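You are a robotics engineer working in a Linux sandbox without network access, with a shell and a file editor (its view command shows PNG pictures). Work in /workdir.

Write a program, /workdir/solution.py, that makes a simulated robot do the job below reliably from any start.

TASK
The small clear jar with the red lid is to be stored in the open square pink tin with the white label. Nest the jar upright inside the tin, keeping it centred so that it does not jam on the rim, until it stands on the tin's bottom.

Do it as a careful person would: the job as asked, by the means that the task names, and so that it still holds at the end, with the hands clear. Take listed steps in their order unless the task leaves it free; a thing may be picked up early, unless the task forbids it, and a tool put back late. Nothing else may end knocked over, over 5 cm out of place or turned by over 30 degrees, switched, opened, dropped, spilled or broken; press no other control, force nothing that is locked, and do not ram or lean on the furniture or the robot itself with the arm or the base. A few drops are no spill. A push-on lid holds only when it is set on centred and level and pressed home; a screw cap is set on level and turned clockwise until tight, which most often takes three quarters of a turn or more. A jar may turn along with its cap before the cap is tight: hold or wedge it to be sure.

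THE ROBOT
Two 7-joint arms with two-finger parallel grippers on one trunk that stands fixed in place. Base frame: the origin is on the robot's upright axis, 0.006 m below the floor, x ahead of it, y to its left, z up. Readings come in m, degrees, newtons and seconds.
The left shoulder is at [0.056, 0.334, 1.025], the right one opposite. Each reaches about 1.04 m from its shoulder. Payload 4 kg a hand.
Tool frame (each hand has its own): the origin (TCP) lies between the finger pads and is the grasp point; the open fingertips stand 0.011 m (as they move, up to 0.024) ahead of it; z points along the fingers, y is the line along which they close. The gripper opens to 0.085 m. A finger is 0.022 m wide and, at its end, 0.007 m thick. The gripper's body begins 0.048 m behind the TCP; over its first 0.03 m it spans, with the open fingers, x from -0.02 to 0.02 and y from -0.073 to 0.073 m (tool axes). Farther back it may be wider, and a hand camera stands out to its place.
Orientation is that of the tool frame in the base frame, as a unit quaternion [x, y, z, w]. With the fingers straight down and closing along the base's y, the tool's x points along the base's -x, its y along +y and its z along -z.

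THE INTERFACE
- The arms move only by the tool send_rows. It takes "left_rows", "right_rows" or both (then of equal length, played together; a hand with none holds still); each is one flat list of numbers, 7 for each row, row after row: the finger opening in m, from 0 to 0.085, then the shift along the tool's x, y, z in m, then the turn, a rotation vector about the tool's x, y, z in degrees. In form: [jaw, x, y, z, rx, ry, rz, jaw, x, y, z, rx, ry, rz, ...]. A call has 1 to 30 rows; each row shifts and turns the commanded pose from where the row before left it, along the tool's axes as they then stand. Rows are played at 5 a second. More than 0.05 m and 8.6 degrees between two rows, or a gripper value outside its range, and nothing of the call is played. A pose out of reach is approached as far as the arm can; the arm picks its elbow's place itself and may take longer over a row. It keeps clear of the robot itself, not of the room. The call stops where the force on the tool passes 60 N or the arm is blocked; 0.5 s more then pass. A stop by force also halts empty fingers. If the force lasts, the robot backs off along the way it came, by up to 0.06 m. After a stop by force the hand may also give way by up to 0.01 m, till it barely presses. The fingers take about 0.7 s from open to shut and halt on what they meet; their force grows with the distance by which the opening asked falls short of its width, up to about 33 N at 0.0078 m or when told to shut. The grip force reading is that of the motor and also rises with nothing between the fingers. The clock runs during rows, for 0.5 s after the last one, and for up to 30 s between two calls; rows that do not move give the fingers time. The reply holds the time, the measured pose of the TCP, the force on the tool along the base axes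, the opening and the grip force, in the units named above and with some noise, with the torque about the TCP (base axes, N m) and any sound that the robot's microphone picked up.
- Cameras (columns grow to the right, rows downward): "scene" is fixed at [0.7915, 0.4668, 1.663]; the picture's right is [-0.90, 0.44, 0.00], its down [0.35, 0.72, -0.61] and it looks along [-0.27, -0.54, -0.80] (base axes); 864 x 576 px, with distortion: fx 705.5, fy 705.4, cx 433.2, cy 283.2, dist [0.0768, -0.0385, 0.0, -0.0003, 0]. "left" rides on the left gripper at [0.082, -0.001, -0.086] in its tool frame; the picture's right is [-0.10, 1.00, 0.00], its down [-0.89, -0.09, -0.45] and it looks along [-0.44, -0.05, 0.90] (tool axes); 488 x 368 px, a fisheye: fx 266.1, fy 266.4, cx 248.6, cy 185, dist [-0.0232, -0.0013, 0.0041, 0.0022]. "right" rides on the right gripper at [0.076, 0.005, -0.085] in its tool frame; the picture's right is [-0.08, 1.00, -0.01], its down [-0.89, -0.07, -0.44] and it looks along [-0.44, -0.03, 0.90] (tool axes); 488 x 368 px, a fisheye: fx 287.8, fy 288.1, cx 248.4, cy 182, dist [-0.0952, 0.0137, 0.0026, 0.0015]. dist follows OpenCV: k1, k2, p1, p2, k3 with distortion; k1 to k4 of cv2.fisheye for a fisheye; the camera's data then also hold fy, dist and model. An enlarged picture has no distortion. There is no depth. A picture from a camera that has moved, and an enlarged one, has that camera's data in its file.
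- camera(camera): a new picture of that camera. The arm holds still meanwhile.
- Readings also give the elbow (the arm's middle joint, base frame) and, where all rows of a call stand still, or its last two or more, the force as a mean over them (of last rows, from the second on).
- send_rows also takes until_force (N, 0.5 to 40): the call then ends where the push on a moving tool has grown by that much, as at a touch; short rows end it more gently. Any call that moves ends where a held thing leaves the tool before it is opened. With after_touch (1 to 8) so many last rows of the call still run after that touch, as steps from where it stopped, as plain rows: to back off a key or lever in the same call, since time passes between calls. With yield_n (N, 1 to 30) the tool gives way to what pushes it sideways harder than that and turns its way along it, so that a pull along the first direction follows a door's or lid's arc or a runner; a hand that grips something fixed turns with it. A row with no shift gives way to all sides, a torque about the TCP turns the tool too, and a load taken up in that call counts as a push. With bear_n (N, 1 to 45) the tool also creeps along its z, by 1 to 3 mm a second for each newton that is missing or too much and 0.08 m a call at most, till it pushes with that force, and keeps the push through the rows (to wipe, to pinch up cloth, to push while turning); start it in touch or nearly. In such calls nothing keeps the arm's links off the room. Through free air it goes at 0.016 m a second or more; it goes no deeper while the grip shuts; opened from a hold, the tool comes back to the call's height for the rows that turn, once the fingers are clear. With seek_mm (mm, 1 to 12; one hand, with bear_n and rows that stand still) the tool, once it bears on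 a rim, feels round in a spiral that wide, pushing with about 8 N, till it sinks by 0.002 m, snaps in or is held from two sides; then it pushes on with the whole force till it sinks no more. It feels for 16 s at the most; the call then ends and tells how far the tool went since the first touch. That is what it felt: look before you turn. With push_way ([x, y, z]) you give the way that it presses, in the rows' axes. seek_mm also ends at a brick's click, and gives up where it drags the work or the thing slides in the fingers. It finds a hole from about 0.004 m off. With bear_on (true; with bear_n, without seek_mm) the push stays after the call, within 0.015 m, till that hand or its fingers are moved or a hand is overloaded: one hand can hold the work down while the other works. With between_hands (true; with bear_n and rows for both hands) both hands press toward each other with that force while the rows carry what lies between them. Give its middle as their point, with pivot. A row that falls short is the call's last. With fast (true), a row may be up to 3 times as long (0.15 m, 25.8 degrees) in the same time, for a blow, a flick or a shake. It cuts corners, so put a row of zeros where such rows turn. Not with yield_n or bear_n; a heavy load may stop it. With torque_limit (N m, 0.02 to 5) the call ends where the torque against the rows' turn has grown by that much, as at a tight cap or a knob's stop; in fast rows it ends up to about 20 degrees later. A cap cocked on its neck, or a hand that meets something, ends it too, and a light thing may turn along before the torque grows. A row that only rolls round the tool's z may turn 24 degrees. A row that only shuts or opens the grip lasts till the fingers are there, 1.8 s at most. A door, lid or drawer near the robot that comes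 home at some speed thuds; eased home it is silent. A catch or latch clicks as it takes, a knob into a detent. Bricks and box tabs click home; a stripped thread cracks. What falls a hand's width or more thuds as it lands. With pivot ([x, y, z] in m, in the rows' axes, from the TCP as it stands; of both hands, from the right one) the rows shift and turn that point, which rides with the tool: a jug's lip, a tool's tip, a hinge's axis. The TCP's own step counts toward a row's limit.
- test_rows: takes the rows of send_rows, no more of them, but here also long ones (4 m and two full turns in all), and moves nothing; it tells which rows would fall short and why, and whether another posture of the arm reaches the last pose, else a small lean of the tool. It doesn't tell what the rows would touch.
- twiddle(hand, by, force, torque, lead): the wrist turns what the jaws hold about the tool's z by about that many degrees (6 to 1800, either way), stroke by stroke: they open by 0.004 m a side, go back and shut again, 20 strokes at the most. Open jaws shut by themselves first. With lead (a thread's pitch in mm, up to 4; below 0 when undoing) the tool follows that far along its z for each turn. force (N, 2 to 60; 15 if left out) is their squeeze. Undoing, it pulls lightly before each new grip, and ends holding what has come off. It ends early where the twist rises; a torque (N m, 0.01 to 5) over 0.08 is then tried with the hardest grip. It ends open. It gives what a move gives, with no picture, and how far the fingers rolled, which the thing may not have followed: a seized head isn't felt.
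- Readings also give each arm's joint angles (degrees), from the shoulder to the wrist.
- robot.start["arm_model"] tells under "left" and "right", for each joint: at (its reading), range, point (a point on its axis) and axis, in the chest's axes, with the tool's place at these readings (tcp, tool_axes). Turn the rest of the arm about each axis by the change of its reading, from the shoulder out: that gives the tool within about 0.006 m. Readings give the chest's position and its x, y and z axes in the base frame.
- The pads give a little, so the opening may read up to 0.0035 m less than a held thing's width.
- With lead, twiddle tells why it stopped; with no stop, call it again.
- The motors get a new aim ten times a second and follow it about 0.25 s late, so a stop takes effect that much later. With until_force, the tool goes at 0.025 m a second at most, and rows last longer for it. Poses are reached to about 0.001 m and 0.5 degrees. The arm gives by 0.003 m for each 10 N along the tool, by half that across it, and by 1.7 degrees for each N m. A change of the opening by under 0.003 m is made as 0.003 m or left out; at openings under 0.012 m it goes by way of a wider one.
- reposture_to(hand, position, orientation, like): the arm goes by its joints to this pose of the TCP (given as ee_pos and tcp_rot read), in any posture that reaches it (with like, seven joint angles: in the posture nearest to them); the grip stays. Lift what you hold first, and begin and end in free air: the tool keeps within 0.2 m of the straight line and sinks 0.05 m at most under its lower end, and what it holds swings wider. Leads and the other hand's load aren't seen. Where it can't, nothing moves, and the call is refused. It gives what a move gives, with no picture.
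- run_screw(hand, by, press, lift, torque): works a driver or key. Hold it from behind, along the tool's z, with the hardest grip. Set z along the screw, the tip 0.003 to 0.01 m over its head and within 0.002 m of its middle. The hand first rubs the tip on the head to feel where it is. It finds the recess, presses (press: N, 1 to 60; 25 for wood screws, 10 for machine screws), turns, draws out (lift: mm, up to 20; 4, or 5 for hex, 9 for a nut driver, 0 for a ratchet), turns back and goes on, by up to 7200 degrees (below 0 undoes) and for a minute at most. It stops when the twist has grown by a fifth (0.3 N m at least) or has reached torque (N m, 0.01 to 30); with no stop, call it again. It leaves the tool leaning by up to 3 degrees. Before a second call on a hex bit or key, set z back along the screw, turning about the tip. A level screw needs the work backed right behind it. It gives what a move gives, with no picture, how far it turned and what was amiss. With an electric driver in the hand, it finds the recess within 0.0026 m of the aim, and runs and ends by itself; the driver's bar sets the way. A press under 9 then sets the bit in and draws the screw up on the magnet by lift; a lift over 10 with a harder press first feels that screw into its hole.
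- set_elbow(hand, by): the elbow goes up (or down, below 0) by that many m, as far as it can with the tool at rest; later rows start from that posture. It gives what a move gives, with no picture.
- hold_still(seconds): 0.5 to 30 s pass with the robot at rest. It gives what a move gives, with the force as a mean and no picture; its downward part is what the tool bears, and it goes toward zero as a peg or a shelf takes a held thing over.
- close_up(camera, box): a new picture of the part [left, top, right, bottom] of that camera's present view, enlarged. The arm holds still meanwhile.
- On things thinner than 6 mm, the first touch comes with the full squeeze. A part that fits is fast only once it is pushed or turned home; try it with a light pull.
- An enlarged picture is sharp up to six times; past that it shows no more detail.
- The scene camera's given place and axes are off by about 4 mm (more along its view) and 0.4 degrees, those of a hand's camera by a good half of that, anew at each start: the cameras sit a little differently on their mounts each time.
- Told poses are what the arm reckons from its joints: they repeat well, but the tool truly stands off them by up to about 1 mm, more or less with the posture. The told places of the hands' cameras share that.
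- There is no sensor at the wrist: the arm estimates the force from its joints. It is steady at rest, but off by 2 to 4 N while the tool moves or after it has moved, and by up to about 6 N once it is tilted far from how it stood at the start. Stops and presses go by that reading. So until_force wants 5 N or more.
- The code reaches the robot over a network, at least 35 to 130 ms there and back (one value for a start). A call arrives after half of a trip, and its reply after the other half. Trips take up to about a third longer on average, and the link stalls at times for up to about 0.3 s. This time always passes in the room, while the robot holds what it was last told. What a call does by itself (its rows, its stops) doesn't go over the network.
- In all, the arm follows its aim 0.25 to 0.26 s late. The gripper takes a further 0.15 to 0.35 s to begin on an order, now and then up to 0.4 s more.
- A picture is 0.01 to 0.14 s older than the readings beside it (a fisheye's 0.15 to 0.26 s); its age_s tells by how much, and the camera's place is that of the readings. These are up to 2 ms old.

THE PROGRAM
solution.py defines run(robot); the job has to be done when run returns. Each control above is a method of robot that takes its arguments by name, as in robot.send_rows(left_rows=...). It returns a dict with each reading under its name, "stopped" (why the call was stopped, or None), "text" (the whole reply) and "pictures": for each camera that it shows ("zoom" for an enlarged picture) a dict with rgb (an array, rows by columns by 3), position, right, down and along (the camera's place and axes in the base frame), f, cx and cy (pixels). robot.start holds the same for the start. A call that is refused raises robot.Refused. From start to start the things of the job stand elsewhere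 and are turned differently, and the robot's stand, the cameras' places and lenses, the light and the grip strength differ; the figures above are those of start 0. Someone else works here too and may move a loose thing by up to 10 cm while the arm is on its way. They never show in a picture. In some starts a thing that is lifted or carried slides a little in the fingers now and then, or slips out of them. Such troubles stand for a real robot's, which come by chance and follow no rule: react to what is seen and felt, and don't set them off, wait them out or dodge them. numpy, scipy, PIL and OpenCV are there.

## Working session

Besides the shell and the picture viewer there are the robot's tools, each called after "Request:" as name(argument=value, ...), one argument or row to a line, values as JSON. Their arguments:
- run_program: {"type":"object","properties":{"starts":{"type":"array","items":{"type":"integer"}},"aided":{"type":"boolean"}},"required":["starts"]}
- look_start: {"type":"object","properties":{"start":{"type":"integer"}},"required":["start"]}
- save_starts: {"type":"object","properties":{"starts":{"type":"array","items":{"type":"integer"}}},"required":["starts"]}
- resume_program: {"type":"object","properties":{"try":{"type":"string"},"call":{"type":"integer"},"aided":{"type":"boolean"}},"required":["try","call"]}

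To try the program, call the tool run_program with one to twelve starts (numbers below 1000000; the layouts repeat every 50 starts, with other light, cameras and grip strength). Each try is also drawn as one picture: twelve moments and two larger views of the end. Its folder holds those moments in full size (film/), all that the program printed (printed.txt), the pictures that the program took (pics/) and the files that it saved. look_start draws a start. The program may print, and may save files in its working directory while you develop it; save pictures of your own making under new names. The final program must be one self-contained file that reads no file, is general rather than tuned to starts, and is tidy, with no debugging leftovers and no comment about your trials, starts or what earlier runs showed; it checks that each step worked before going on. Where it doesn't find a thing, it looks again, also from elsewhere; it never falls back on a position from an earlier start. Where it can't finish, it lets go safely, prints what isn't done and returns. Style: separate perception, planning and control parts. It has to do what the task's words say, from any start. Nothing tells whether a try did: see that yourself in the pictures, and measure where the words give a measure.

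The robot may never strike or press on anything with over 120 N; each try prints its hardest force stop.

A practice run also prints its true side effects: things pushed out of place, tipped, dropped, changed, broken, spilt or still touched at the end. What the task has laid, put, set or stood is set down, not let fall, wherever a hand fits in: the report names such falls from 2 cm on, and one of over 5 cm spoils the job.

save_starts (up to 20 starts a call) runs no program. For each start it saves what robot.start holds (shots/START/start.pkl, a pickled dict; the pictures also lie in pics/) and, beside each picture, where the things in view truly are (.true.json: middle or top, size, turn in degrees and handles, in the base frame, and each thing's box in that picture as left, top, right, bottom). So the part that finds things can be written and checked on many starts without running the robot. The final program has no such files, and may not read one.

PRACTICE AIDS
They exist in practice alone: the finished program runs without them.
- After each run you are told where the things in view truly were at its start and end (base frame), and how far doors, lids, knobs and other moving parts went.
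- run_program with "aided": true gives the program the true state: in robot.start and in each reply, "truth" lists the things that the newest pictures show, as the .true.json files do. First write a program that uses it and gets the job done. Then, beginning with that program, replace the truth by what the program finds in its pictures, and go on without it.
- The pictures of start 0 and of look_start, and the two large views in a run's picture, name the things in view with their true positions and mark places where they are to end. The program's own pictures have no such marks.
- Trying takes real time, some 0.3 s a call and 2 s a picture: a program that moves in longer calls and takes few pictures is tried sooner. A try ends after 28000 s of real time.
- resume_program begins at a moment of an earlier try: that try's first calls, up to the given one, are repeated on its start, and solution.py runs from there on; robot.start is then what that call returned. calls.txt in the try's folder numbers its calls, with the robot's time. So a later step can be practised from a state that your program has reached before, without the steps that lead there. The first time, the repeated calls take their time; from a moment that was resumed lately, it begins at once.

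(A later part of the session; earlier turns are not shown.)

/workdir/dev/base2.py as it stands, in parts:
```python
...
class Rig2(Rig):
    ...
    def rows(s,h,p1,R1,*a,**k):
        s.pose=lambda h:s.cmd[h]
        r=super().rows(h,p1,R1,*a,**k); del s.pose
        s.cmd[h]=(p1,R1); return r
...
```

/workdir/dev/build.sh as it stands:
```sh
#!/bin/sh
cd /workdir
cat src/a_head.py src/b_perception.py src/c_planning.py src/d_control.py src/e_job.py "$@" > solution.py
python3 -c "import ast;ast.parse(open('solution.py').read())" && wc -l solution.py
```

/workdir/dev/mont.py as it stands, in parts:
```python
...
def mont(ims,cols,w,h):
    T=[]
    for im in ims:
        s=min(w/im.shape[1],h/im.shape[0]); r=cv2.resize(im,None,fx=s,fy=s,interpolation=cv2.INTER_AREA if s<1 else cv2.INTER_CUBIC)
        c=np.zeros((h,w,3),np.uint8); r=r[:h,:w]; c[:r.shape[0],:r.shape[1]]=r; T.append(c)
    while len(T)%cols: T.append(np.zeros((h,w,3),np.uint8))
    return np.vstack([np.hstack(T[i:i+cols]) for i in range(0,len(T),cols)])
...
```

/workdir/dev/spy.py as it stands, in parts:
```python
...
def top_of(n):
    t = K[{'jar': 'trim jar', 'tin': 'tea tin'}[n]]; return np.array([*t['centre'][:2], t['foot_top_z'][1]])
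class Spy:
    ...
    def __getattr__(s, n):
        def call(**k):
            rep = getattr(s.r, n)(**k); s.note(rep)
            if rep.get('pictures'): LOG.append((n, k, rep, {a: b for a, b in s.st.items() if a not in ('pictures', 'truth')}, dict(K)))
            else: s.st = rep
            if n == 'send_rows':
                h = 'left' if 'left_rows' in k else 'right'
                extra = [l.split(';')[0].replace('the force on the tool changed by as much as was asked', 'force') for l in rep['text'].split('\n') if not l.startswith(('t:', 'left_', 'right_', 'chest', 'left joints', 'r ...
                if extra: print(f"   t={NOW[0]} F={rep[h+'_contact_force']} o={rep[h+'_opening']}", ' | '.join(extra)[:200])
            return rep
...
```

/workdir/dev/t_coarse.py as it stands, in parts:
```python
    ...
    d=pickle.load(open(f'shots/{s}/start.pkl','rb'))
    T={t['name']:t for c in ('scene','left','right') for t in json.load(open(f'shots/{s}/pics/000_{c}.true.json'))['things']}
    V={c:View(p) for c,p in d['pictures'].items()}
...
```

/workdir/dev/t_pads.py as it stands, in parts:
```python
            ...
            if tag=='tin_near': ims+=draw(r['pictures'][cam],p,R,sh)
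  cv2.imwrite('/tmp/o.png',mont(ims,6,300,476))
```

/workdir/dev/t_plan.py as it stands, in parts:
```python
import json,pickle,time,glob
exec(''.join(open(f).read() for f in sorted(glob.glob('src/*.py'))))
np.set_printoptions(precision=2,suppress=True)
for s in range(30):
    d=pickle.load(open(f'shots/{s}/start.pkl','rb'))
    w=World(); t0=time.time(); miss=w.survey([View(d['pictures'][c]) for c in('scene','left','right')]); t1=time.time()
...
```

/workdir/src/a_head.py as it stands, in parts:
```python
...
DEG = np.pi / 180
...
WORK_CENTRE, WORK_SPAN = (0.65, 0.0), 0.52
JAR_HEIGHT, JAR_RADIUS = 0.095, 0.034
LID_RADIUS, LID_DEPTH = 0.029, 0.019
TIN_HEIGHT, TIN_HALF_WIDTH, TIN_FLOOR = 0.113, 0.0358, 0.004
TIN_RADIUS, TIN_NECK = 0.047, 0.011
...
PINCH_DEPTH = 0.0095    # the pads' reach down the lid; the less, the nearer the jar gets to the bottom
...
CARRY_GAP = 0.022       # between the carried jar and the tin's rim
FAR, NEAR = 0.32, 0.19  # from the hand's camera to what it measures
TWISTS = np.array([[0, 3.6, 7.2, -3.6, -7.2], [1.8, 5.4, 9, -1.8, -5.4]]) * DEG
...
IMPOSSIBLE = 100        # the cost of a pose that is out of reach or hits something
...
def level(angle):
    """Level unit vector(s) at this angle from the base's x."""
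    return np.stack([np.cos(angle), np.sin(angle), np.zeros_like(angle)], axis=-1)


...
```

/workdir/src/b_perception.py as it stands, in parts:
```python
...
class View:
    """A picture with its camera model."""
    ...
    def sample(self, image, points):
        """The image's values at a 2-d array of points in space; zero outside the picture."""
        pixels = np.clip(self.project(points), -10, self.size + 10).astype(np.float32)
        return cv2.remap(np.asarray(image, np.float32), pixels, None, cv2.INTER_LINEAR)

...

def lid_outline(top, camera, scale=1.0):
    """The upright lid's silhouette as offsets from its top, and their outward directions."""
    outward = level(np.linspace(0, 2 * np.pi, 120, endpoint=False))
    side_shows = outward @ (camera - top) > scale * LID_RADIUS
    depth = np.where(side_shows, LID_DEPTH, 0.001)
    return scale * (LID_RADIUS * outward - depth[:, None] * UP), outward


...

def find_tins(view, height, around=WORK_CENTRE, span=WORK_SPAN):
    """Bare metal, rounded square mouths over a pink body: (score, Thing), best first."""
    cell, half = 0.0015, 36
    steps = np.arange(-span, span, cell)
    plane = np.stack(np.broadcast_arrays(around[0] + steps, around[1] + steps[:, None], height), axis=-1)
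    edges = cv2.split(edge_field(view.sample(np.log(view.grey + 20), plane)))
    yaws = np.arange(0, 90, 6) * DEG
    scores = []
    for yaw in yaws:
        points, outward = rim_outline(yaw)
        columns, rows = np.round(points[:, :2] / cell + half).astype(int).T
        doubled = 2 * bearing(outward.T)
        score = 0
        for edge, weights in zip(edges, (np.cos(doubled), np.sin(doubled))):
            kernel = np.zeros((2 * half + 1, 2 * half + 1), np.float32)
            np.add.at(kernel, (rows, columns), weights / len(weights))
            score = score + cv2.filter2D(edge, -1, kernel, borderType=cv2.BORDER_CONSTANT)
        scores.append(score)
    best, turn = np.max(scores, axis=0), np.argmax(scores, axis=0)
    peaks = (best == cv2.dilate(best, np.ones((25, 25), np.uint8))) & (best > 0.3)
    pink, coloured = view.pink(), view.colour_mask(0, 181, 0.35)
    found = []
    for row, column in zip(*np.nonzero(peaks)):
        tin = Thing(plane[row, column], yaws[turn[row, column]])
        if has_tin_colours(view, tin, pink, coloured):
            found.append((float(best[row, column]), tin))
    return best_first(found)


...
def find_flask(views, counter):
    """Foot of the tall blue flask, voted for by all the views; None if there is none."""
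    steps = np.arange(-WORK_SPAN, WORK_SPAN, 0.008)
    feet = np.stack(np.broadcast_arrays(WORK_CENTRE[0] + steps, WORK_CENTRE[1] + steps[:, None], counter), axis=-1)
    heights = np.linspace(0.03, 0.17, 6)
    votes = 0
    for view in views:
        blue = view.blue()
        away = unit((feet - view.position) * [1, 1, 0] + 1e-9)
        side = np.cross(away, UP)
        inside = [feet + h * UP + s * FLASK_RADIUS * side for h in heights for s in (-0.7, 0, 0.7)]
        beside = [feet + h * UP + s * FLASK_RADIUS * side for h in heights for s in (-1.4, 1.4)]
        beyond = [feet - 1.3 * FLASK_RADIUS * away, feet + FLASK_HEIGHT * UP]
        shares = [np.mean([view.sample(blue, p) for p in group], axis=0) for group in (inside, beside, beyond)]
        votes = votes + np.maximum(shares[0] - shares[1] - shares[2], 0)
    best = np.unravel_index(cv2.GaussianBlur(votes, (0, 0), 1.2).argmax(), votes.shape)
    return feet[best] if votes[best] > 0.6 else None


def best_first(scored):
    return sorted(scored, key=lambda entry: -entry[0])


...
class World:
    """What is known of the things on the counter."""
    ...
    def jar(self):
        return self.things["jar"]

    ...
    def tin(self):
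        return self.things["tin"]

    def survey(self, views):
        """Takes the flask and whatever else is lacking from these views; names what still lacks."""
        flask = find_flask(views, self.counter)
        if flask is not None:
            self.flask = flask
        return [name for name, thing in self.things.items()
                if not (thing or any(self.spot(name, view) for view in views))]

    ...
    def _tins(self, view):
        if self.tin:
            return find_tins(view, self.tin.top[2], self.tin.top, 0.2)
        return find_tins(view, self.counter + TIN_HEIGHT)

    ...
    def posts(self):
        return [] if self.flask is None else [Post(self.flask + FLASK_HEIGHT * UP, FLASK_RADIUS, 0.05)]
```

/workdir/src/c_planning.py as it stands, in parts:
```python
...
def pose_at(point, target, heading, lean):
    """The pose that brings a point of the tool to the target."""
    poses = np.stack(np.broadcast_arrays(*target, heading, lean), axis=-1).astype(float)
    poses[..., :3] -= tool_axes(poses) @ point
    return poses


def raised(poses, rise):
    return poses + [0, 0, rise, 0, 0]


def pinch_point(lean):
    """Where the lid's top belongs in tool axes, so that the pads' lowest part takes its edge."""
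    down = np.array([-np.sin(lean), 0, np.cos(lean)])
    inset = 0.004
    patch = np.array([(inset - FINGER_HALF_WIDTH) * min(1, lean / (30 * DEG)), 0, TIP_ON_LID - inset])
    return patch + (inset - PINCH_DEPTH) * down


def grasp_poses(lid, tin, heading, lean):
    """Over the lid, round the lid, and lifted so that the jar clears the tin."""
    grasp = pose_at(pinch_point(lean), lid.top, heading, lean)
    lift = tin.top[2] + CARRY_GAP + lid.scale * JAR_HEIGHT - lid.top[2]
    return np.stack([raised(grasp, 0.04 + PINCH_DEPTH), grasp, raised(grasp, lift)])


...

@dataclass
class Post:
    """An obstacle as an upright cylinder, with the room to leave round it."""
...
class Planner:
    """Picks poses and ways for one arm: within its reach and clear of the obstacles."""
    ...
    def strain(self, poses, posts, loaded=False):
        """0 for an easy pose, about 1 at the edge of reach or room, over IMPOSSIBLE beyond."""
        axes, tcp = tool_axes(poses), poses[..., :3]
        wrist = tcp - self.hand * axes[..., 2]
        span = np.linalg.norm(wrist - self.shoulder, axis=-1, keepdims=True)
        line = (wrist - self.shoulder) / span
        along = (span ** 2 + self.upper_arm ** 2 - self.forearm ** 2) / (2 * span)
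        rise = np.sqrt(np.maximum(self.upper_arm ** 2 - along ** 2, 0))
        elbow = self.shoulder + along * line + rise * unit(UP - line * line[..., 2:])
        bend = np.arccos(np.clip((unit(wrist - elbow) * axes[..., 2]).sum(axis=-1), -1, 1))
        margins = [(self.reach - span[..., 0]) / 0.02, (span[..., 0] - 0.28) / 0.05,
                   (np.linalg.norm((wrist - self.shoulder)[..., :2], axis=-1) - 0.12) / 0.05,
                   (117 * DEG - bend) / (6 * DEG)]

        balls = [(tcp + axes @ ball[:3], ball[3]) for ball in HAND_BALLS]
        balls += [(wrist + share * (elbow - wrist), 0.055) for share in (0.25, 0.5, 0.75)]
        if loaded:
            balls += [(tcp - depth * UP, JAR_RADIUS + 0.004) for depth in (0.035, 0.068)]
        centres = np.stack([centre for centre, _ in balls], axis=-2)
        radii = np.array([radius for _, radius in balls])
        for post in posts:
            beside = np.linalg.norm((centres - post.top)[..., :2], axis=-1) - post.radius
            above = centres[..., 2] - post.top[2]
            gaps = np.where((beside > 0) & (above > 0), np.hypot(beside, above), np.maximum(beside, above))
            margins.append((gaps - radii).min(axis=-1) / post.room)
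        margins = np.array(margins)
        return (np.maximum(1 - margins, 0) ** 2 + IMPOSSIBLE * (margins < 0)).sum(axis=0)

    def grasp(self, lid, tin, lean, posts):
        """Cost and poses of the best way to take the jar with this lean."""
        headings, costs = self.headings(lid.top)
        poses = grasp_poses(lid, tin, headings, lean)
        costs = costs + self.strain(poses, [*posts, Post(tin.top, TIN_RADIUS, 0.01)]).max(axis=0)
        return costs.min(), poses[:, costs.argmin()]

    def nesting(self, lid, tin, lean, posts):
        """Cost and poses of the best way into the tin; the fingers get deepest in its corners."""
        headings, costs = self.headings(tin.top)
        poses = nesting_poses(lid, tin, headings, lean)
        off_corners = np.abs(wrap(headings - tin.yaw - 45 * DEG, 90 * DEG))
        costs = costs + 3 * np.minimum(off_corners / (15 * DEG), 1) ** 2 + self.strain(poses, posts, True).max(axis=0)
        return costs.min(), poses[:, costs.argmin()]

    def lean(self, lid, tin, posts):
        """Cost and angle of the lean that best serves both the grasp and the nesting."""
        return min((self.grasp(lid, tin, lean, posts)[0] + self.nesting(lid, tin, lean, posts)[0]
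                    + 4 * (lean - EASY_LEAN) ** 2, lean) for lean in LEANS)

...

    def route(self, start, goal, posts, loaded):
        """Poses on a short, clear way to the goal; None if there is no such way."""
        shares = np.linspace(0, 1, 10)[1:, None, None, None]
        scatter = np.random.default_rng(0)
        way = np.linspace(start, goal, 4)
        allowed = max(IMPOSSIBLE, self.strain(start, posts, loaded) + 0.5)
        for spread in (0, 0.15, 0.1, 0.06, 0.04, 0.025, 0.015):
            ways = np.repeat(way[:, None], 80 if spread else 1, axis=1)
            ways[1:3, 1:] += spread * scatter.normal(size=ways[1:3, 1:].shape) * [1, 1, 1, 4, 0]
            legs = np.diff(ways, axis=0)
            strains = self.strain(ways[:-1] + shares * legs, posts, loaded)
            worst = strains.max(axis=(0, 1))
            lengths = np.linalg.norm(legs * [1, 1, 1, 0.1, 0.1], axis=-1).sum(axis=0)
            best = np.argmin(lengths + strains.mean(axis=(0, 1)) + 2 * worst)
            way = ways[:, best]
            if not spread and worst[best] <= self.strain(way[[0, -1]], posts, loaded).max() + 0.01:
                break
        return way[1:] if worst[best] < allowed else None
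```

Request:
run_program(
  starts=[5,4,6,18,55,24,25,29],
  aided=true,
)

```text
start 5: the program ran to its end; ended at 63 s after 45 calls; force stops 0; side effects: none; picture: runs/014_start5/film.png
truly, at the start (base frame, m): trim jar middle [0.4, 0.223, 0.849], turned 122.0 degrees; tea tin middle [0.438, -0.202, 0.858], turned 95.0 degrees; flask cup middle [0.506, 0.147, 1.034], turned -14.0 degrees; vacuum flask middle [0.506, 0.147, 0.928], turned -14.0 degrees; sponge middle [0.351, 0.061, 0.818]; lid middle [0.552, -0.19, 0.811], turned -55.0 degrees
truly, at the end (base frame, m): trim jar middle [0.401, 0.224, 0.849], turned 120.0 degrees; tea tin middle [0.438, -0.202, 0.858], turned 95.0 degrees; flask cup middle [0.526, 0.136, 1.034], turned -7.0 degrees; vacuum flask middle [0.526, 0.136, 0.928], turned -7.0 degrees; sponge middle [0.351, 0.061, 0.818]; enamel mug middle [0.766, 0.181, 0.842], turned -25.0 degrees
lean 21.0 39.5
grip 26.7 [1 0 0] t0 o67.2 |    ** t=41.9 flask cup moved [ 20. -11.   0.] since t=39.7
   ** t=41.9 vacuum flask moved [ 20. -11.   0.] since t=39.7
d 56.1 [ 1  0 -6] t0 o67.2 |    t=58.5 F=[0.4, 0.6, -1.6] o=0.0672 stopped in row 9 (right hand): force

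start 4: the program ran to its end; ended at 65 s after 45 calls; force stops 0; side effects: none; picture: runs/014_start4/film.png
truly, at the start (base frame, m): trim jar middle [0.782, 0.067, 0.845], turned 145.0 degrees; tea tin middle [0.722, -0.214, 0.854], turned -167.0 degrees; sponge middle [0.701, -0.009, 0.813]
truly, at the end (base frame, m): trim jar middle [0.783, 0.067, 0.845], turned 150.0 degrees; tea tin middle [0.722, -0.214, 0.854], turned -167.0 degrees; flask cup middle [0.945, 0.051, 1.029], turned 33.0 degrees; vacuum flask middle [0.945, 0.051, 0.924], turned 33.0 degrees; sponge middle [0.701, -0.009, 0.813]; enamel mug middle [0.976, -0.092, 0.837], turned 109.0 degrees; enamel mug middle [1.072, 0.078, 0.837], turned -22.0 degrees; lid middle [0.892, -0.289, 0.806], turned -35.0 degrees
lean 39.0 41.2
grip 27.6 [0 1 0] t0 o67.7 | s 33.9 [ 0  0 -5] t1 o67.2 | s 43.4 [ 0  0 -7] t0 o67.2 |    t=60.8 F=[1.4, 1.0, 0.7] o=0.0672 stopped in row 9 (left hand): force

start 6: the program ran to its end; ended at 36 s after 24 calls; force stops 0; side effects: none; picture: runs/014_start6/film.png
truly, at the start (base frame, m): trim jar middle [0.732, 0.268, 0.851], turned -97.0 degrees; tea tin middle [0.871, 0.015, 0.86], turned -163.0 degrees
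truly, at the end (base frame, m): trim jar middle [0.729, 0.262, 0.851], turned -100.0 degrees; tea tin middle [0.871, 0.015, 0.86], turned -163.0 degrees; sponge middle [0.738, 0.129, 0.819]; flask cup middle [0.974, 0.253, 1.035], turned -3.0 degrees; vacuum flask middle [0.974, 0.253, 0.93], turned -3.0 degrees; enamel mug middle [1.101, 0.263, 0.843], turned -27.0 degrees; enamel mug middle [1.066, 0.14, 0.843], turned 84.0 degrees
lean 42.0 31.9
grip 28.8 [2 0 2] t0 o67.6 |    t=31.6 F=[0.3, -0.7, 0.6] o=0.022 stopped in row 5 (left hand): the held thing left the tool
u 31.6 [ -2  -6 -72] t0 o22.0 |

start 18: the program ran to its end; ended at 37 s after 26 calls; force stops 0; side effects: none; picture: runs/014_start18/film.png
truly, at the start (base frame, m): trim jar middle [0.864, 0.249, 0.85], turned -90.0 degrees; tea tin middle [0.812, -0.096, 0.859], turned -42.0 degrees
truly, at the end (base frame, m): trim jar middle [0.856, 0.244, 0.85], turned -109.0 degrees; tea tin middle [0.812, -0.096, 0.859], turned -42.0 degrees; flask cup middle [1.0, 0.187, 1.034], turned 30.0 degrees; vacuum flask middle [1.0, 0.187, 0.929], turned 30.0 degrees; sponge middle [0.791, 0.07, 0.818]; enamel mug middle [1.135, 0.258, 0.842], turned -25.0 degrees; enamel mug middle [1.114, 0.013, 0.842], turned 125.0 degrees; enamel mug middle [1.208, 0.12, 0.842], turned 102.0 degrees
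lean 48.0 29.8
grip 29.4 [2 1 1] t0 o67.2 |    t=32.3 F=[-0.9, 1.4, 1.1] o=0.0506 stopped in row 5 (left hand): the held thing left the tool
u 32.3 [ -5  -6 -75] t0 o50.6 | u 33.9 [  -5   -6 -132] t0 o0.0 |

start 55: the program ran to its end; ended at 66 s after 45 calls; force stops 0; side effects: none; picture: runs/014_start55/film.png
truly, at the start (base frame, m): trim jar middle [0.4, 0.223, 0.849], turned 122.0 degrees; tea tin middle [0.438, -0.202, 0.858], turned 95.0 degrees; flask cup middle [0.506, 0.147, 1.034], turned -14.0 degrees; vacuum flask middle [0.506, 0.147, 0.928], turned -14.0 degrees; sponge middle [0.351, 0.061, 0.818]; lid middle [0.552, -0.19, 0.811], turned -55.0 degrees; teaspoon middle [0.368, -0.348, 0.809], turned -26.0 degrees
truly, at the end (base frame, m): trim jar middle [0.401, 0.224, 0.849], turned 122.0 degrees; tea tin middle [0.438, -0.202, 0.858], turned 95.0 degrees; flask cup middle [0.526, 0.137, 1.034], turned -2.0 degrees; vacuum flask middle [0.526, 0.137, 0.928], turned -2.0 degrees; sponge middle [0.351, 0.061, 0.818]; enamel mug middle [0.766, 0.181, 0.842], turned -25.0 degrees
lean 24.0 21.8
grip 28.3 [1 0 1] t0 o67.2 |    ** t=44.0 flask cup moved [ 20. -10.   0.] since t=41.7
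   ** t=44.0 vacuum flask moved [ 20. -10.   0.] since t=41.7
   t=61.6 F=[0.3, -1.6, -0.1] o=0.0672 stopped in row 9 (right hand): force

start 24: the program ran to its end; ended at 35 s after 22 calls; force stops 0; side effects: none; picture: runs/014_start24/film.png
truly, at the start (base frame, m): trim jar middle [0.485, 0.125, 0.839], turned -97.0 degrees; tea tin middle [0.498, -0.123, 0.848], turned 109.0 degrees; sponge middle [0.55, -0.001, 0.807]; flask cup middle [0.646, 0.223, 1.023], turned 4.0 degrees; teaspoon middle [0.608, -0.216, 0.798], turned -18.0 degrees; lid middle [0.734, -0.132, 0.8], turned 48.0 degrees
truly, at the end (base frame, m): trim jar middle [0.562, 0.132, 0.839], turned -99.0 degrees; tea tin middle [0.498, -0.123, 0.848], turned 109.0 degrees; flask cup middle [0.646, 0.223, 1.023], turned 4.0 degrees; vacuum flask middle [0.646, 0.223, 0.918], turned 4.0 degrees; sponge middle [0.55, -0.001, 0.807]; lid middle [0.734, -0.132, 0.8], turned 48.0 degrees; teaspoon middle [0.608, -0.216, 0.798], turned -18.0 degrees; enamel mug middle [0.888, 0.251, 0.831], turned 16.0 degrees
lean 24.0 26.2
grip 28.3 [66 42  0] t0 o0.0 | u 29.6 [ 66  42 -30] t0 o0.0 |

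start 25: the program ran to its end; ended at 65 s after 45 calls; force stops 0; side effects: none; picture: runs/014_start25/film.png
truly, at the start (base frame, m): trim jar middle [0.487, 0.089, 0.847], turned 130.0 degrees; tea tin middle [0.549, -0.094, 0.856], turned 123.0 degrees; flask cup middle [0.652, 0.01, 1.032], turned -23.0 degrees; vacuum flask middle [0.652, 0.01, 0.926], turned -23.0 degrees; sponge middle [0.433, -0.141, 0.816]
truly, at the end (base frame, m): trim jar middle [0.488, 0.089, 0.847], turned 130.0 degrees; tea tin middle [0.549, -0.094, 0.856], turned 123.0 degrees; flask cup middle [0.652, 0.01, 1.032], turned -23.0 degrees; vacuum flask middle [0.652, 0.01, 0.926], turned -23.0 degrees; sponge middle [0.433, -0.141, 0.816]; enamel mug middle [0.808, -0.015, 0.84], turned 3.0 degrees
lean 24.0 42.3
grip 27.8 [ 1  0 -1] t0 o67.9 |    t=60.1 F=[2.8, -2.6, -1.2] o=0.0679 stopped in row 9 (left hand): force

start 29: the program ran to its end; ended at 64 s after 45 calls; force stops 0; side effects: none; picture: runs/014_start29/film.png
truly, at the start (base frame, m): trim jar middle [0.574, 0.132, 0.849], turned 80.0 degrees; tea tin middle [0.608, -0.135, 0.858], turned 81.0 degrees; flask cup middle [0.766, -0.009, 1.034], turned 52.0 degrees; sponge middle [0.575, -0.015, 0.818]; teaspoon middle [0.567, -0.411, 0.809], turned 30.0 degrees
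truly, at the end (base frame, m): trim jar middle [0.575, 0.132, 0.849], turned 80.0 degrees; tea tin middle [0.608, -0.135, 0.858], turned 81.0 degrees; sponge middle [0.575, -0.015, 0.818]; flask cup middle [0.766, -0.009, 1.034], turned 52.0 degrees; vacuum flask middle [0.766, -0.009, 0.928], turned 52.0 degrees
lean 24.0 43.8
grip 27.7 [ 1 -1  0] t0 o67.2 |    t=59.5 F=[1.8, 1.5, -2.3] o=0.0672 stopped in row 9 (left hand): force
```

```bash
cd /workdir
echo "PINCH_DEPTH = 0.021" > dev/e9.py; dev/build.sh dev/spy.py dev/e9.py
cat > dev/t_map.py <<'E'
import json,pickle,time,glob,sys
sys.path.insert(0,'dev'); from mont import mont
exec(''.join(open(f).read() for f in sorted(glob.glob('src/*.py'))))
ims=[]
for s in range(30):
    d=pickle.load(open(f'shots/{s}/start.pkl','rb'))
    TT=[t for c in ('scene','left','right') for t in json.load(open(f'shots/{s}/pics/000_{c}.true.json'))['things']]; T={t['name']:t for t in TT}
    j,t=np.array(T['trim jar']['centre']),np.array(T['tea tin']['centre']); c=(j+t)/2; z=T['tea tin']['foot_top_z'][0]
    seg=np.linspace(j,t,30)[:,:2]
    print(s,{n:round(min([np.linalg.norm(seg-m['centre'][:2],axis=1).min() for m in TT if m['name']==n]+[9]),2) for n in('enamel mug','sponge','kettle','lunch box')}) if 0 else None
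    st=np.arange(-.36,.36,.0024); plane=np.stack(np.broadcast_arrays(c[0]-st[:,None],c[1]-st,z),axis=-1)
    v=View(d['pictures']['scene']); im=v.sample(v.rgb,plane).clip(0,255).astype(np.uint8)[...,::-1].copy()
    px=lambda p:(int((c[1]-p[1]+.36)/.0024),int((c[0]-p[0]+.36)/.0024))
    cv2.line(im,px(j),px(t),(0,255,255),1); cv2.putText(im,str(s),(3,15),0,.5,(0,255,255)); ims.append(im)
    print(s,[round(float(min([np.linalg.norm(seg-m['centre'][:2],axis=1).min() for m in TT if m['name']==n]+[9])),2) for n in('enamel mug','sponge')],end=' ')
cv2.imwrite('/tmp/o.png',mont(ims,6,300,300))
E
python3 dev/t_map.py
```

```text
1051 solution.py
0 [9.0, 9.0] 1 [9.0, 0.19] 2 [9.0, 0.01] 3 [9.0, 0.11] 4 [9.0, 0.06] 5 [9.0, 0.06] 6 [9.0, 9.0] 7 [9.0, 9.0] 8 [9.0, 0.01] 9 [9.0, 9.0] 10 [9.0, 9.0] 11 [9.0, 9.0] 12 [9.0, 9.0] 13 [9.0, 9.0] 14 [9.0, 9.0] 15 [9.0, 9.0] 16 [9.0, 9.0] 17 [9.0, 9.0] 18 [9.0, 9.0] 19 [9.0, 9.0] 20 [9.0, 9.0] 21 [9.0, 0.0] 22 [9.0, 0.17] 23 [9.0, 0.1] 24 [9.0, 0.06] 25 [9.0, 0.13] 26 [9.0, 9.0] 27 [9.0, 9.0] 28 [9.0, 9.0] 29 [9.0, 0.02] 
```

Request:
run_program(
  starts=[25,3],
  aided=true,
)

```text
start 25: the program ran to its end; ended at 149 s after 119 calls; force stops 0; side effects: none; picture: runs/015_start25/film.png
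truly, at the start (base frame, m): trim jar middle [0.487, 0.089, 0.847], turned 130.0 degrees; tea tin middle [0.549, -0.094, 0.856], turned 123.0 degrees; flask cup middle [0.652, 0.01, 1.032], turned -23.0 degrees; vacuum flask middle [0.652, 0.01, 0.926], turned -23.0 degrees; sponge middle [0.433, -0.141, 0.816]
truly, at the end (base frame, m): trim jar middle [0.554, -0.09, 0.851], turned 148.0 degrees; tea tin middle [0.554, -0.09, 0.856], turned 121.0 degrees; flask cup middle [0.652, 0.01, 1.032], turned -23.0 degrees; vacuum flask middle [0.652, 0.01, 0.926], turned -23.0 degrees; sponge middle [0.433, -0.141, 0.816]; enamel mug middle [0.808, -0.015, 0.84], turned 3.0 degrees; lid middle [0.69, -0.351, 0.809], turned 14.0 degrees; enamel mug middle [0.831, -0.152, 0.84], turned 110.0 degrees; enamel mug middle [0.835, -0.303, 0.84], turned 109.0 degrees; teaspoon middle [0.586, -0.475, 0.807], turned 26.0 degrees
.9] s=1.0000 tilt 0
t=29.2 measure jar err [-0.7  0.5 -0.6] s=0.9970 tilt 0 cam 0.75 [-0.3 -0.9 -1.1]
t=33.7 fit jar err [-1.   0.6 -0.2] s=0.9970 tilt 0
t=33.7 lid_in_hand off [-0.  -0.5 -0.7] lean 24 o=0.085 g=0.0 q=[32.6, 21.9, 4.7, 117.5, -8.2, 16.9, 8.6]
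t=39.3 pick 
t=42.8 fit tin err [ 0.4  0.9 -0.1] s=0.9976 yaw -0.5
t=45.9 fit jar err [-1.7  1.1 -2. ] s=0.9970 tilt 2
t=45.9 lid_in_hand off [-1.4  0.3 10.3] lean 24 o=0.0569 g=42.3 q=[53.7, 33.3, 12.1, 69.1, 6.9, 57.8, -35.2]
   t=50.6 F=[1.4, -2.8, 0.1] o=0.0569 stopped in row 11 (left hand): force
      felt at depth 5.9
   t=54.3 F=[1.7, -1.0, -0.4] o=0.0569 stopped in row 7 (left hand): force
      felt at depth 5.8
t=58.8 enter_tin depth 17.6 offdiag 9
   t=60.2 F=[1.9, -3.3, -2.6] o=0.0569 stopped in row 4 (left hand): force
      felt at depth 24.6
      felt at depth 89.6
Setback: the fingers did not meet the tin.
   t=80.5 F=[1.8, -2.2, -0.9] o=0.0569 stopped in row 4 (left hand): force
      felt at depth 112.8
t=85.3 release 
t=90.2 survey jar err [-0.8  0.8  0.4] s=0.9970 tilt 0 tin err [-1.6 -0.1 -0.1] s=0.9976 yaw 1.5 flask [66.6  0. ] [0.652, 0.01, 1.032]
t=91.6 choose_arm left lean 24 park -55
t=95.2 fit tin err [-0.2  1.   0.6] s=0.9976 yaw -0.1
t=99.0 fit tin err [-0.   0.8  0.1] s=0.9976 yaw -0.2
t=99.0 measure tin err [-0.1  0.9 -0.2] s=0.9997 yaw -0.2 cam 0.75 [-0.3 -0.9 -1.1]
t=102.7 fit jar err [ 0.1  1.1 -1.2] s=0.9970 tilt 0
t=105.8 fit jar err [-0.4  0.8 -0.4] s=0.9970 tilt 0
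t=105.8 measure jar err [-0.1  0.9  0.4] s=0.9921 tilt 0 cam 0.75 [-0.3 -0.9 -1.1]
t=110.1 fit jar err [-0.3  0.8  0.2] s=0.9921 tilt 0
t=110.1 lid_in_hand off [ 0.2 -0.5 -0.4] lean 24 o=0.085 g=0.1 q=[32.7, 21.8, 4.8, 117.7, -8.6, 16.8, 9.1]
t=116.2 pick 
t=119.6 fit tin err [ 0.   0.9 -0.4] s=0.9997 yaw -0.4
t=122.8 fit jar err [-0.4  0.9 -0.4] s=0.9921 tilt 0
t=122.8 lid_in_hand off [ 0.  -0.1  0.8] lean 24 o=0.0566 g=42.5 q=[52.6, 32.5, 11.0, 70.4, 6.5, 56.3, -31.9]
   t=127.8 F=[2.2, -3.2, -0.3] o=0.0566 stopped in row 11 (left hand): force
      felt at depth 4.1
   t=131.0 F=[1.0, -3.3, -1.0] o=0.0566 stopped in row 6 (left hand): force
      felt at depth 4.0
t=135.5 enter_tin depth 23.0 offdiag 8
   t=140.7 F=[2.5, -1.5, 0.4] o=0.0566 stopped in row 6 (left hand): force
      felt at depth 79.1
t=140.7 lower depth 79.0 FALL 29
t=146.3 release 
t=148.5 fit jar err [ 0.3  1.1 -0.8] s=0.9921 tilt 0
t=148.5 seat over nested 0.1
Done: the jar stands upright on the tin's bottom.
cpu 3.7 pictures 37

start 3: the program ran to its end; ended at 196 s after 174 calls; force stops 0; side effects: none; picture: runs/015_start3/film.png
truly, at the start (base frame, m): trim jar middle [0.692, 0.193, 0.85], turned -54.0 degrees; tea tin middle [0.852, 0.003, 0.859], turned -101.0 degrees; sponge middle [0.697, 0.021, 0.819]
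truly, at the end (base frame, m): trim jar middle [0.853, 0.003, 0.854], turned -55.0 degrees; tea tin middle [0.853, 0.003, 0.859], turned -100.0 degrees; sponge middle [0.697, 0.021, 0.819]; lid middle [0.936, -0.221, 0.812], turned 52.0 degrees; flask cup middle [0.965, 0.213, 1.035], turned 36.0 degrees; vacuum flask middle [0.965, 0.213, 0.929], turned 36.0 degrees; enamel mug middle [1.075, 0.009, 0.843], turned 10.0 degrees; enamel mug middle [1.061, -0.173, 0.843], turned 105.0 degrees; teaspoon middle [0.702, -0.329, 0.81], turned 18.0 degrees; enamel mug middle [1.099, 0.162, 0.843], turned 9.0 degrees
, 57.6, 9.3, 55.5, -16.0, 25.7, 10.5]
   t=83.5 F=[-0.5, 1.7, -1.3] o=0.0 stopped in row 10 (right hand): the held thing left the tool
Setback: the jar is not in the fingers.
t=89.0 release 
t=92.6 survey jar err [-26.9  -6.2  -2.5] s=0.9883 tilt 0 tin err [ 0.8 -0.1 -0.8] s=1.0052 yaw -0.7 flask [95.4 21.6] [0.965, 0.213, 1.035]
t=94.1 choose_arm right lean 42 park 55
t=98.3 fit tin err [ 0.8 -0.4 -0.7] s=1.0052 yaw -0.6
t=102.2 fit tin err [ 0.5  0.2 -0.7] s=1.0052 yaw -0.7
t=102.2 measure tin err [ 0.8  0.  -1. ] s=1.0066 yaw -0.7 cam 0.85 [-1.  -0.9 -3. ]
t=105.9 fit jar err [ 0.5 -0.8  0.9] s=0.9883 tilt 0
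t=109.0 fit jar err [-0.4  0.   1.1] s=0.9883 tilt 0
t=109.0 measure jar err [-0.2 -0.5  1.7] s=0.9857 tilt 0 cam 0.85 [-1.  -0.9 -3. ]
t=113.5 fit jar err [-0.3 -0.2  0.8] s=0.9857 tilt 0
t=113.5 lid_in_hand off [-0.4 -0.   0.8] lean 45 o=0.0853 g=0.0 q=[37.2, 60.4, 9.6, 51.2, -18.1, 24.4, 11.9]
t=119.2 pick 
   t=121.0 F=[-1.5, 3.1, 0.0] o=0.0125 heard: thud | stopped in row 6 (right hand): the held thing left the tool
Setback: the jar is not in the fingers.
t=127.3 release 
t=130.8 survey jar err [-11.9 -34.8  -3.1] s=0.9857 tilt 0 tin err [ 0.8  0.  -1. ] s=1.0066 yaw -0.7 flask [95.4 21.6] [0.965, 0.213, 1.035]
t=132.3 choose_arm right lean 42 park 55
t=135.3 fit tin err [ 1.  -0.1 -1.4] s=1.0066 yaw -0.6
t=139.3 fit tin err [ 0.8  0.4 -1. ] s=1.0066 yaw -0.6
t=139.3 measure tin err [ 0.8  0.1 -0.9] s=1.0054 yaw -0.6 cam 0.85 [-1.  -0.9 -3. ]
t=145.7 fit jar err [-0.4 -1.3  2. ] s=0.9857 tilt 0
t=149.6 fit jar err [-0.4 -0.5  1.5] s=0.9857 tilt 0
t=149.6 measure jar err [-0.2 -0.8  1.1] s=0.9880 tilt 0 cam 0.85 [-1.  -0.9 -3. ]
t=154.3 fit jar err [-0.2 -0.5  0.3] s=0.9880 tilt 0
t=154.3 lid_in_hand off [0.2 0.3 1.5] lean 42 o=0.0853 g=0.0 q=[37.8, 55.7, 14.5, 60.2, -19.4, 23.7, 8.5]
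t=160.5 pick 
t=164.7 fit tin err [ 1.1 -0.  -0.7] s=1.0054 yaw -0.5
t=169.2 fit jar err [ 0.5 -0.2  0.8] s=0.9880 tilt 0
t=169.2 lid_in_hand off [0.2 0.2 0.6] lean 42 o=0.0573 g=35.0 q=[22.3, 53.4, 9.7, 39.7, -23.1, 47.5, 23.2]
   t=174.3 F=[0.0, 2.8, 0.3] o=0.0573 stopped in row 10 (right hand): force
      felt at depth 3.9
t=180.5 enter_tin depth 21.1 offdiag 3
   t=186.0 F=[-0.3, 3.2, -1.5] o=0.0573 stopped in row 7 (right hand): force
      felt at depth 80.1
t=186.0 lower depth 79.6 FALL 27
t=192.1 release 
t=194.5 fit jar err [ 1.8  0.9 -3.1] s=0.9880 tilt 0
t=194.5 seat over nested -0.5
Done: the jar stands upright on the tin's bottom.
cpu 5.5 pictures 65
```

View /tmp/o.png

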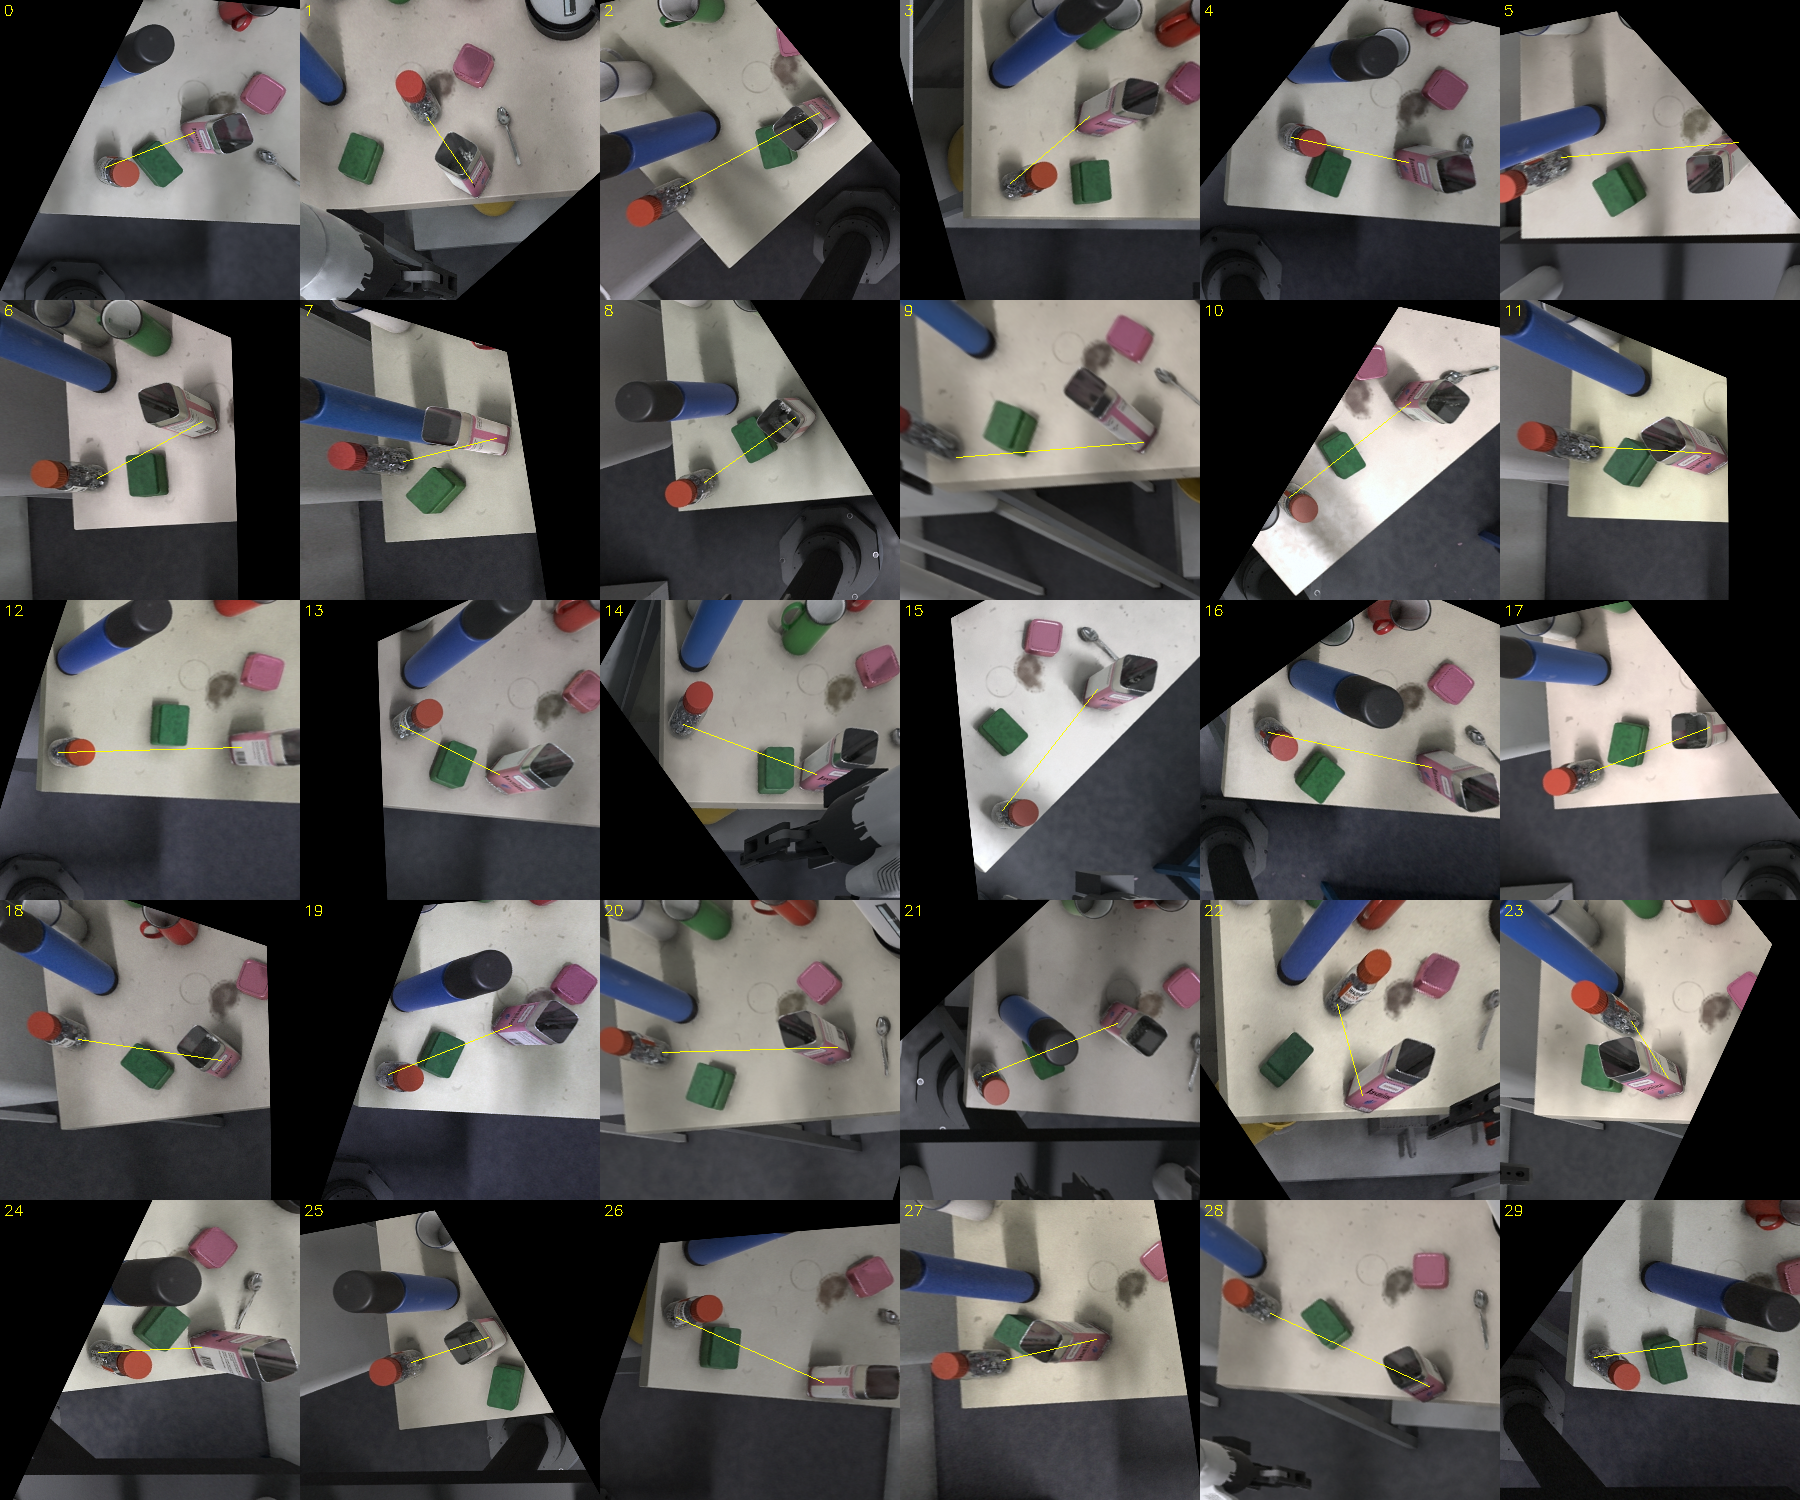

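```bash
cd /workdir
python3 - <<'E'
s=open('src/b_perception.py').read()
s=s.replace('''def lid_outline(''','''def level_grid(middle, span, cell):
    """Points of a level square, with x along the columns and y along the rows."""
    steps = np.arange(-span, span, cell)
    return middle + np.stack(np.broadcast_arrays(steps, steps[:, None], 0.0), axis=-1)


def lid_outline(''',1)
s=s.replace('''    steps = np.arange(-span, span, cell)
    plane = np.stack(np.broadcast_arrays(around[0] + steps, around[1] + steps[:, None], height), axis=-1)
''','''    plane = level_grid(around, span, cell)
''').replace("def find_tins(view, height, around=WORK_CENTRE, span=WORK_SPAN):","def find_tins(view, around, span):")
s=s.replace('''    steps = np.arange(-WORK_SPAN, WORK_SPAN, 0.008)
    feet = np.stack(np.broadcast_arrays(WORK_CENTRE[0] + steps, WORK_CENTRE[1] + steps[:, None], counter), axis=-1)
''','''    feet = level_grid((*WORK_CENTRE, counter), WORK_SPAN, 0.008)
''')
s=s.replace("find_tins(view, self.tin.top[2], self.tin.top, 0.2)","find_tins(view, self.tin.top, 0.2)").replace("find_tins(view, self.counter + TIN_HEIGHT)","find_tins(view, (*WORK_CENTRE, self.counter + TIN_HEIGHT), WORK_SPAN)")
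s=s.replace('''def best_first(''','''def map_hazards(views, middle):
    """A function of points: 0 over open, bare counter, more toward its edges and the things on it."""
    span, cell = 0.45, 0.005
    plane = level_grid(middle, span, cell)
    central = np.linalg.norm(plane - middle, axis=-1) < 0.2
    bare, seen = np.zeros((2, *central.shape))
    for view in views:
        rgb = view.sample(view.rgb, plane)
        light = rgb.mean(axis=2)
        shown = light > 1
        if shown[central].mean() > 0.3:
            relative = light / np.percentile(light[shown & central], 70)
            bare += np.interp(relative, (0.42, 0.6), (0, 1)) * (np.ptp(rgb, axis=2) < 0.25 * light)
            seen += shown
    cluttered = 1 - np.minimum(1.6 * bare / np.maximum(seen, 1), 1)
    hazard = sum(cv2.GaussianBlur(cluttered, (0, 0), reach / cell) for reach in (0.028, 0.07))

    def hazard_at(points):
        cells = np.clip(np.round((points - plane[0, 0]) / cell).astype(int), 0, len(plane) - 1)
        return hazard[cells[..., 1], cells[..., 0]]

    return hazard_at


def best_first(''',1)
open('src/b_perception.py','w').write(s)

s=open('src/c_planning.py').read()
a=s.index('def grasp_poses'); b=s.index('@dataclass\nclass Post')
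s=s[:a]+'''def grasp_poses(lid, heading, lean):
    """Over the lid and round the lid."""
    grasp = pose_at(pinch_point(lean), lid.top, heading, lean)
    return np.stack([raised(grasp, PINCH_DEPTH + 0.04), grasp])


def nesting_poses(lid, tin, heading, lean):
    """With the jar held: over the tin and down in it."""
    down = pose_at(pinch_point(lean), tin.top, heading, lean)
    return np.stack([raised(down, RIM_GAP + lid.scale * JAR_HEIGHT), down])


'''+s[b:]
s=s.replace("grasp_poses(lid, tin, headings, lean)","grasp_poses(lid, headings, lean)")
s=s.replace('''    def route(''','''    def carry(self, start, over, tin, posts, hazard_at):
        """Poses on a level way from start to a spot beside the tin, where the jar is to be raised.

        The way keeps over bare counter where it can, so that a jar that slips is not lost.
        None if there is no clear way.
        """
        spots = np.tile(over, (24, 1, 1))
        spots[:, 0, :3] += BESIDE_TIN * level(np.arange(24) * 15 * DEG)
        ends = spots.copy()
        ends[..., 2] = start[2]
        bends = (start + ends) / 2 + np.pad(level_grid(0.0, 0.175, 0.035).reshape(-1, 3), ((0, 0), (0, 2)))
        ways = np.stack(np.broadcast_arrays(start, bends, ends, spots, over)).reshape(5, -1, 5)
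        legs = np.diff(ways, axis=0)
        poses = ways[:-1] + np.linspace(0, 1, 8)[1:, None, None, None] * legs
        strains = self.strain(poses, [*posts, Post(tin.top, TIN_RADIUS, 0.012)], True).max(axis=(0, 1))
        lengths = np.linalg.norm(legs[..., :3], axis=-1)
        costs = (lengths * (1 + 6 * hazard_at(poses[..., :3]).mean(axis=0))).sum(axis=0) + strains
        return ways[1:3, costs.argmin()] if costs.min() < IMPOSSIBLE else None

    def route(''')
s=s.replace("for depth in (0.035, 0.068)]","for depth in (0.025, 0.056)]")
open('src/c_planning.py','w').write(s)
s=open('src/a_head.py').read()
a=s.index('PINCH_DEPTH ='); b=s.index('FAR, NEAR')
s=s[:a]+'''PINCH_DEPTH = 0.02      # the pads take the lid's whole height, so a small slide does not lose it
RELEASE_GAP = 0.0065
CARRY_HEIGHT = 0.045    # of the jar's base: clear of flat things, low enough to land upright
BESIDE_TIN = 0.105      # from the tin's middle to where the jar is raised
RIM_GAP = 0.018         # between the raised jar and the tin's rim
'''+s[b:]
s=s.replace("LID_RADIUS, LID_DEPTH = 0.029,","LID_RADIUS, LID_DEPTH = 0.0288,")
open('src/a_head.py','w').write(s)
E
cat > dev/t_carry.py <<'E'
import json,pickle,time,glob,sys
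sys.path.insert(0,'dev'); from mont import mont
exec(''.join(open(f).read() for f in sorted(glob.glob('src/*.py'))))
ims=[]
for s in range(30):
    d=pickle.load(open(f'shots/{s}/start.pkl','rb')); V=[View(d['pictures'][c]) for c in('scene','left','right')]
    w=World(); w.survey(V)
    (c,l),P=min(((P.lean(w.jar,w.tin,w.posts()),P) for P in (Planner(d,h) for h in('left','right'))),key=lambda e:e[0])
    g=P.grasp(w.jar,w.tin,l,w.posts())[1]; n=P.nesting(w.jar,w.tin,l,w.posts())[1]
    c=(w.jar.top+w.tin.top)/2; c[2]=0.8; t0=time.time(); hz=map_hazards(V,c); st0=raised(g[1],CARRY_HEIGHT); way=P.carry(st0,n[0],w.tin,w.posts(),hz); t1=time.time()
    st=np.arange(-.36,.36,.003); plane=np.stack(np.broadcast_arrays(c[0]-st[:,None],c[1]-st,0.8),axis=-1)
    im=V[0].sample(V[0].rgb,plane)[...,::-1]*0.7; im[...,2]+=60*hz(plane); im=im.clip(0,255).astype(np.uint8).copy()
    px=lambda p:(int((c[1]-p[1]+.36)/.003),int((c[0]-p[0]+.36)/.003))
    if way is None: print(s,'none')
    else:
        cv2.polylines(im,[np.array([px(p) for p in (st0,*way,n[0])])],False,(0,255,255),1); cv2.circle(im,px(way[1]),11,(0,255,255))
    cv2.putText(im,str(s),(3,15),0,.5,(0,255,255)); ims.append(im)
print(t1-t0)
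cv2.imwrite('/tmp/o.png',mont(ims,6,240,240))
E
python3 dev/t_carry.py; grep -n "" runs/015_start25/calls.txt | sed -n 48,56p | cut -c1-220
```

```text
0.30898118019104004
48:48 58.8 s send_rows
49:49 60.2 s send_rows
50:50 63.6 s send_rows
51:51 67.0 s send_rows
52:52 69.5 s send_rows
53:53 72.5 s send_rows
54:54 79.0 s send_rows
55:55 80.5 s send_rows
56:56 82.0 s send_rows
```

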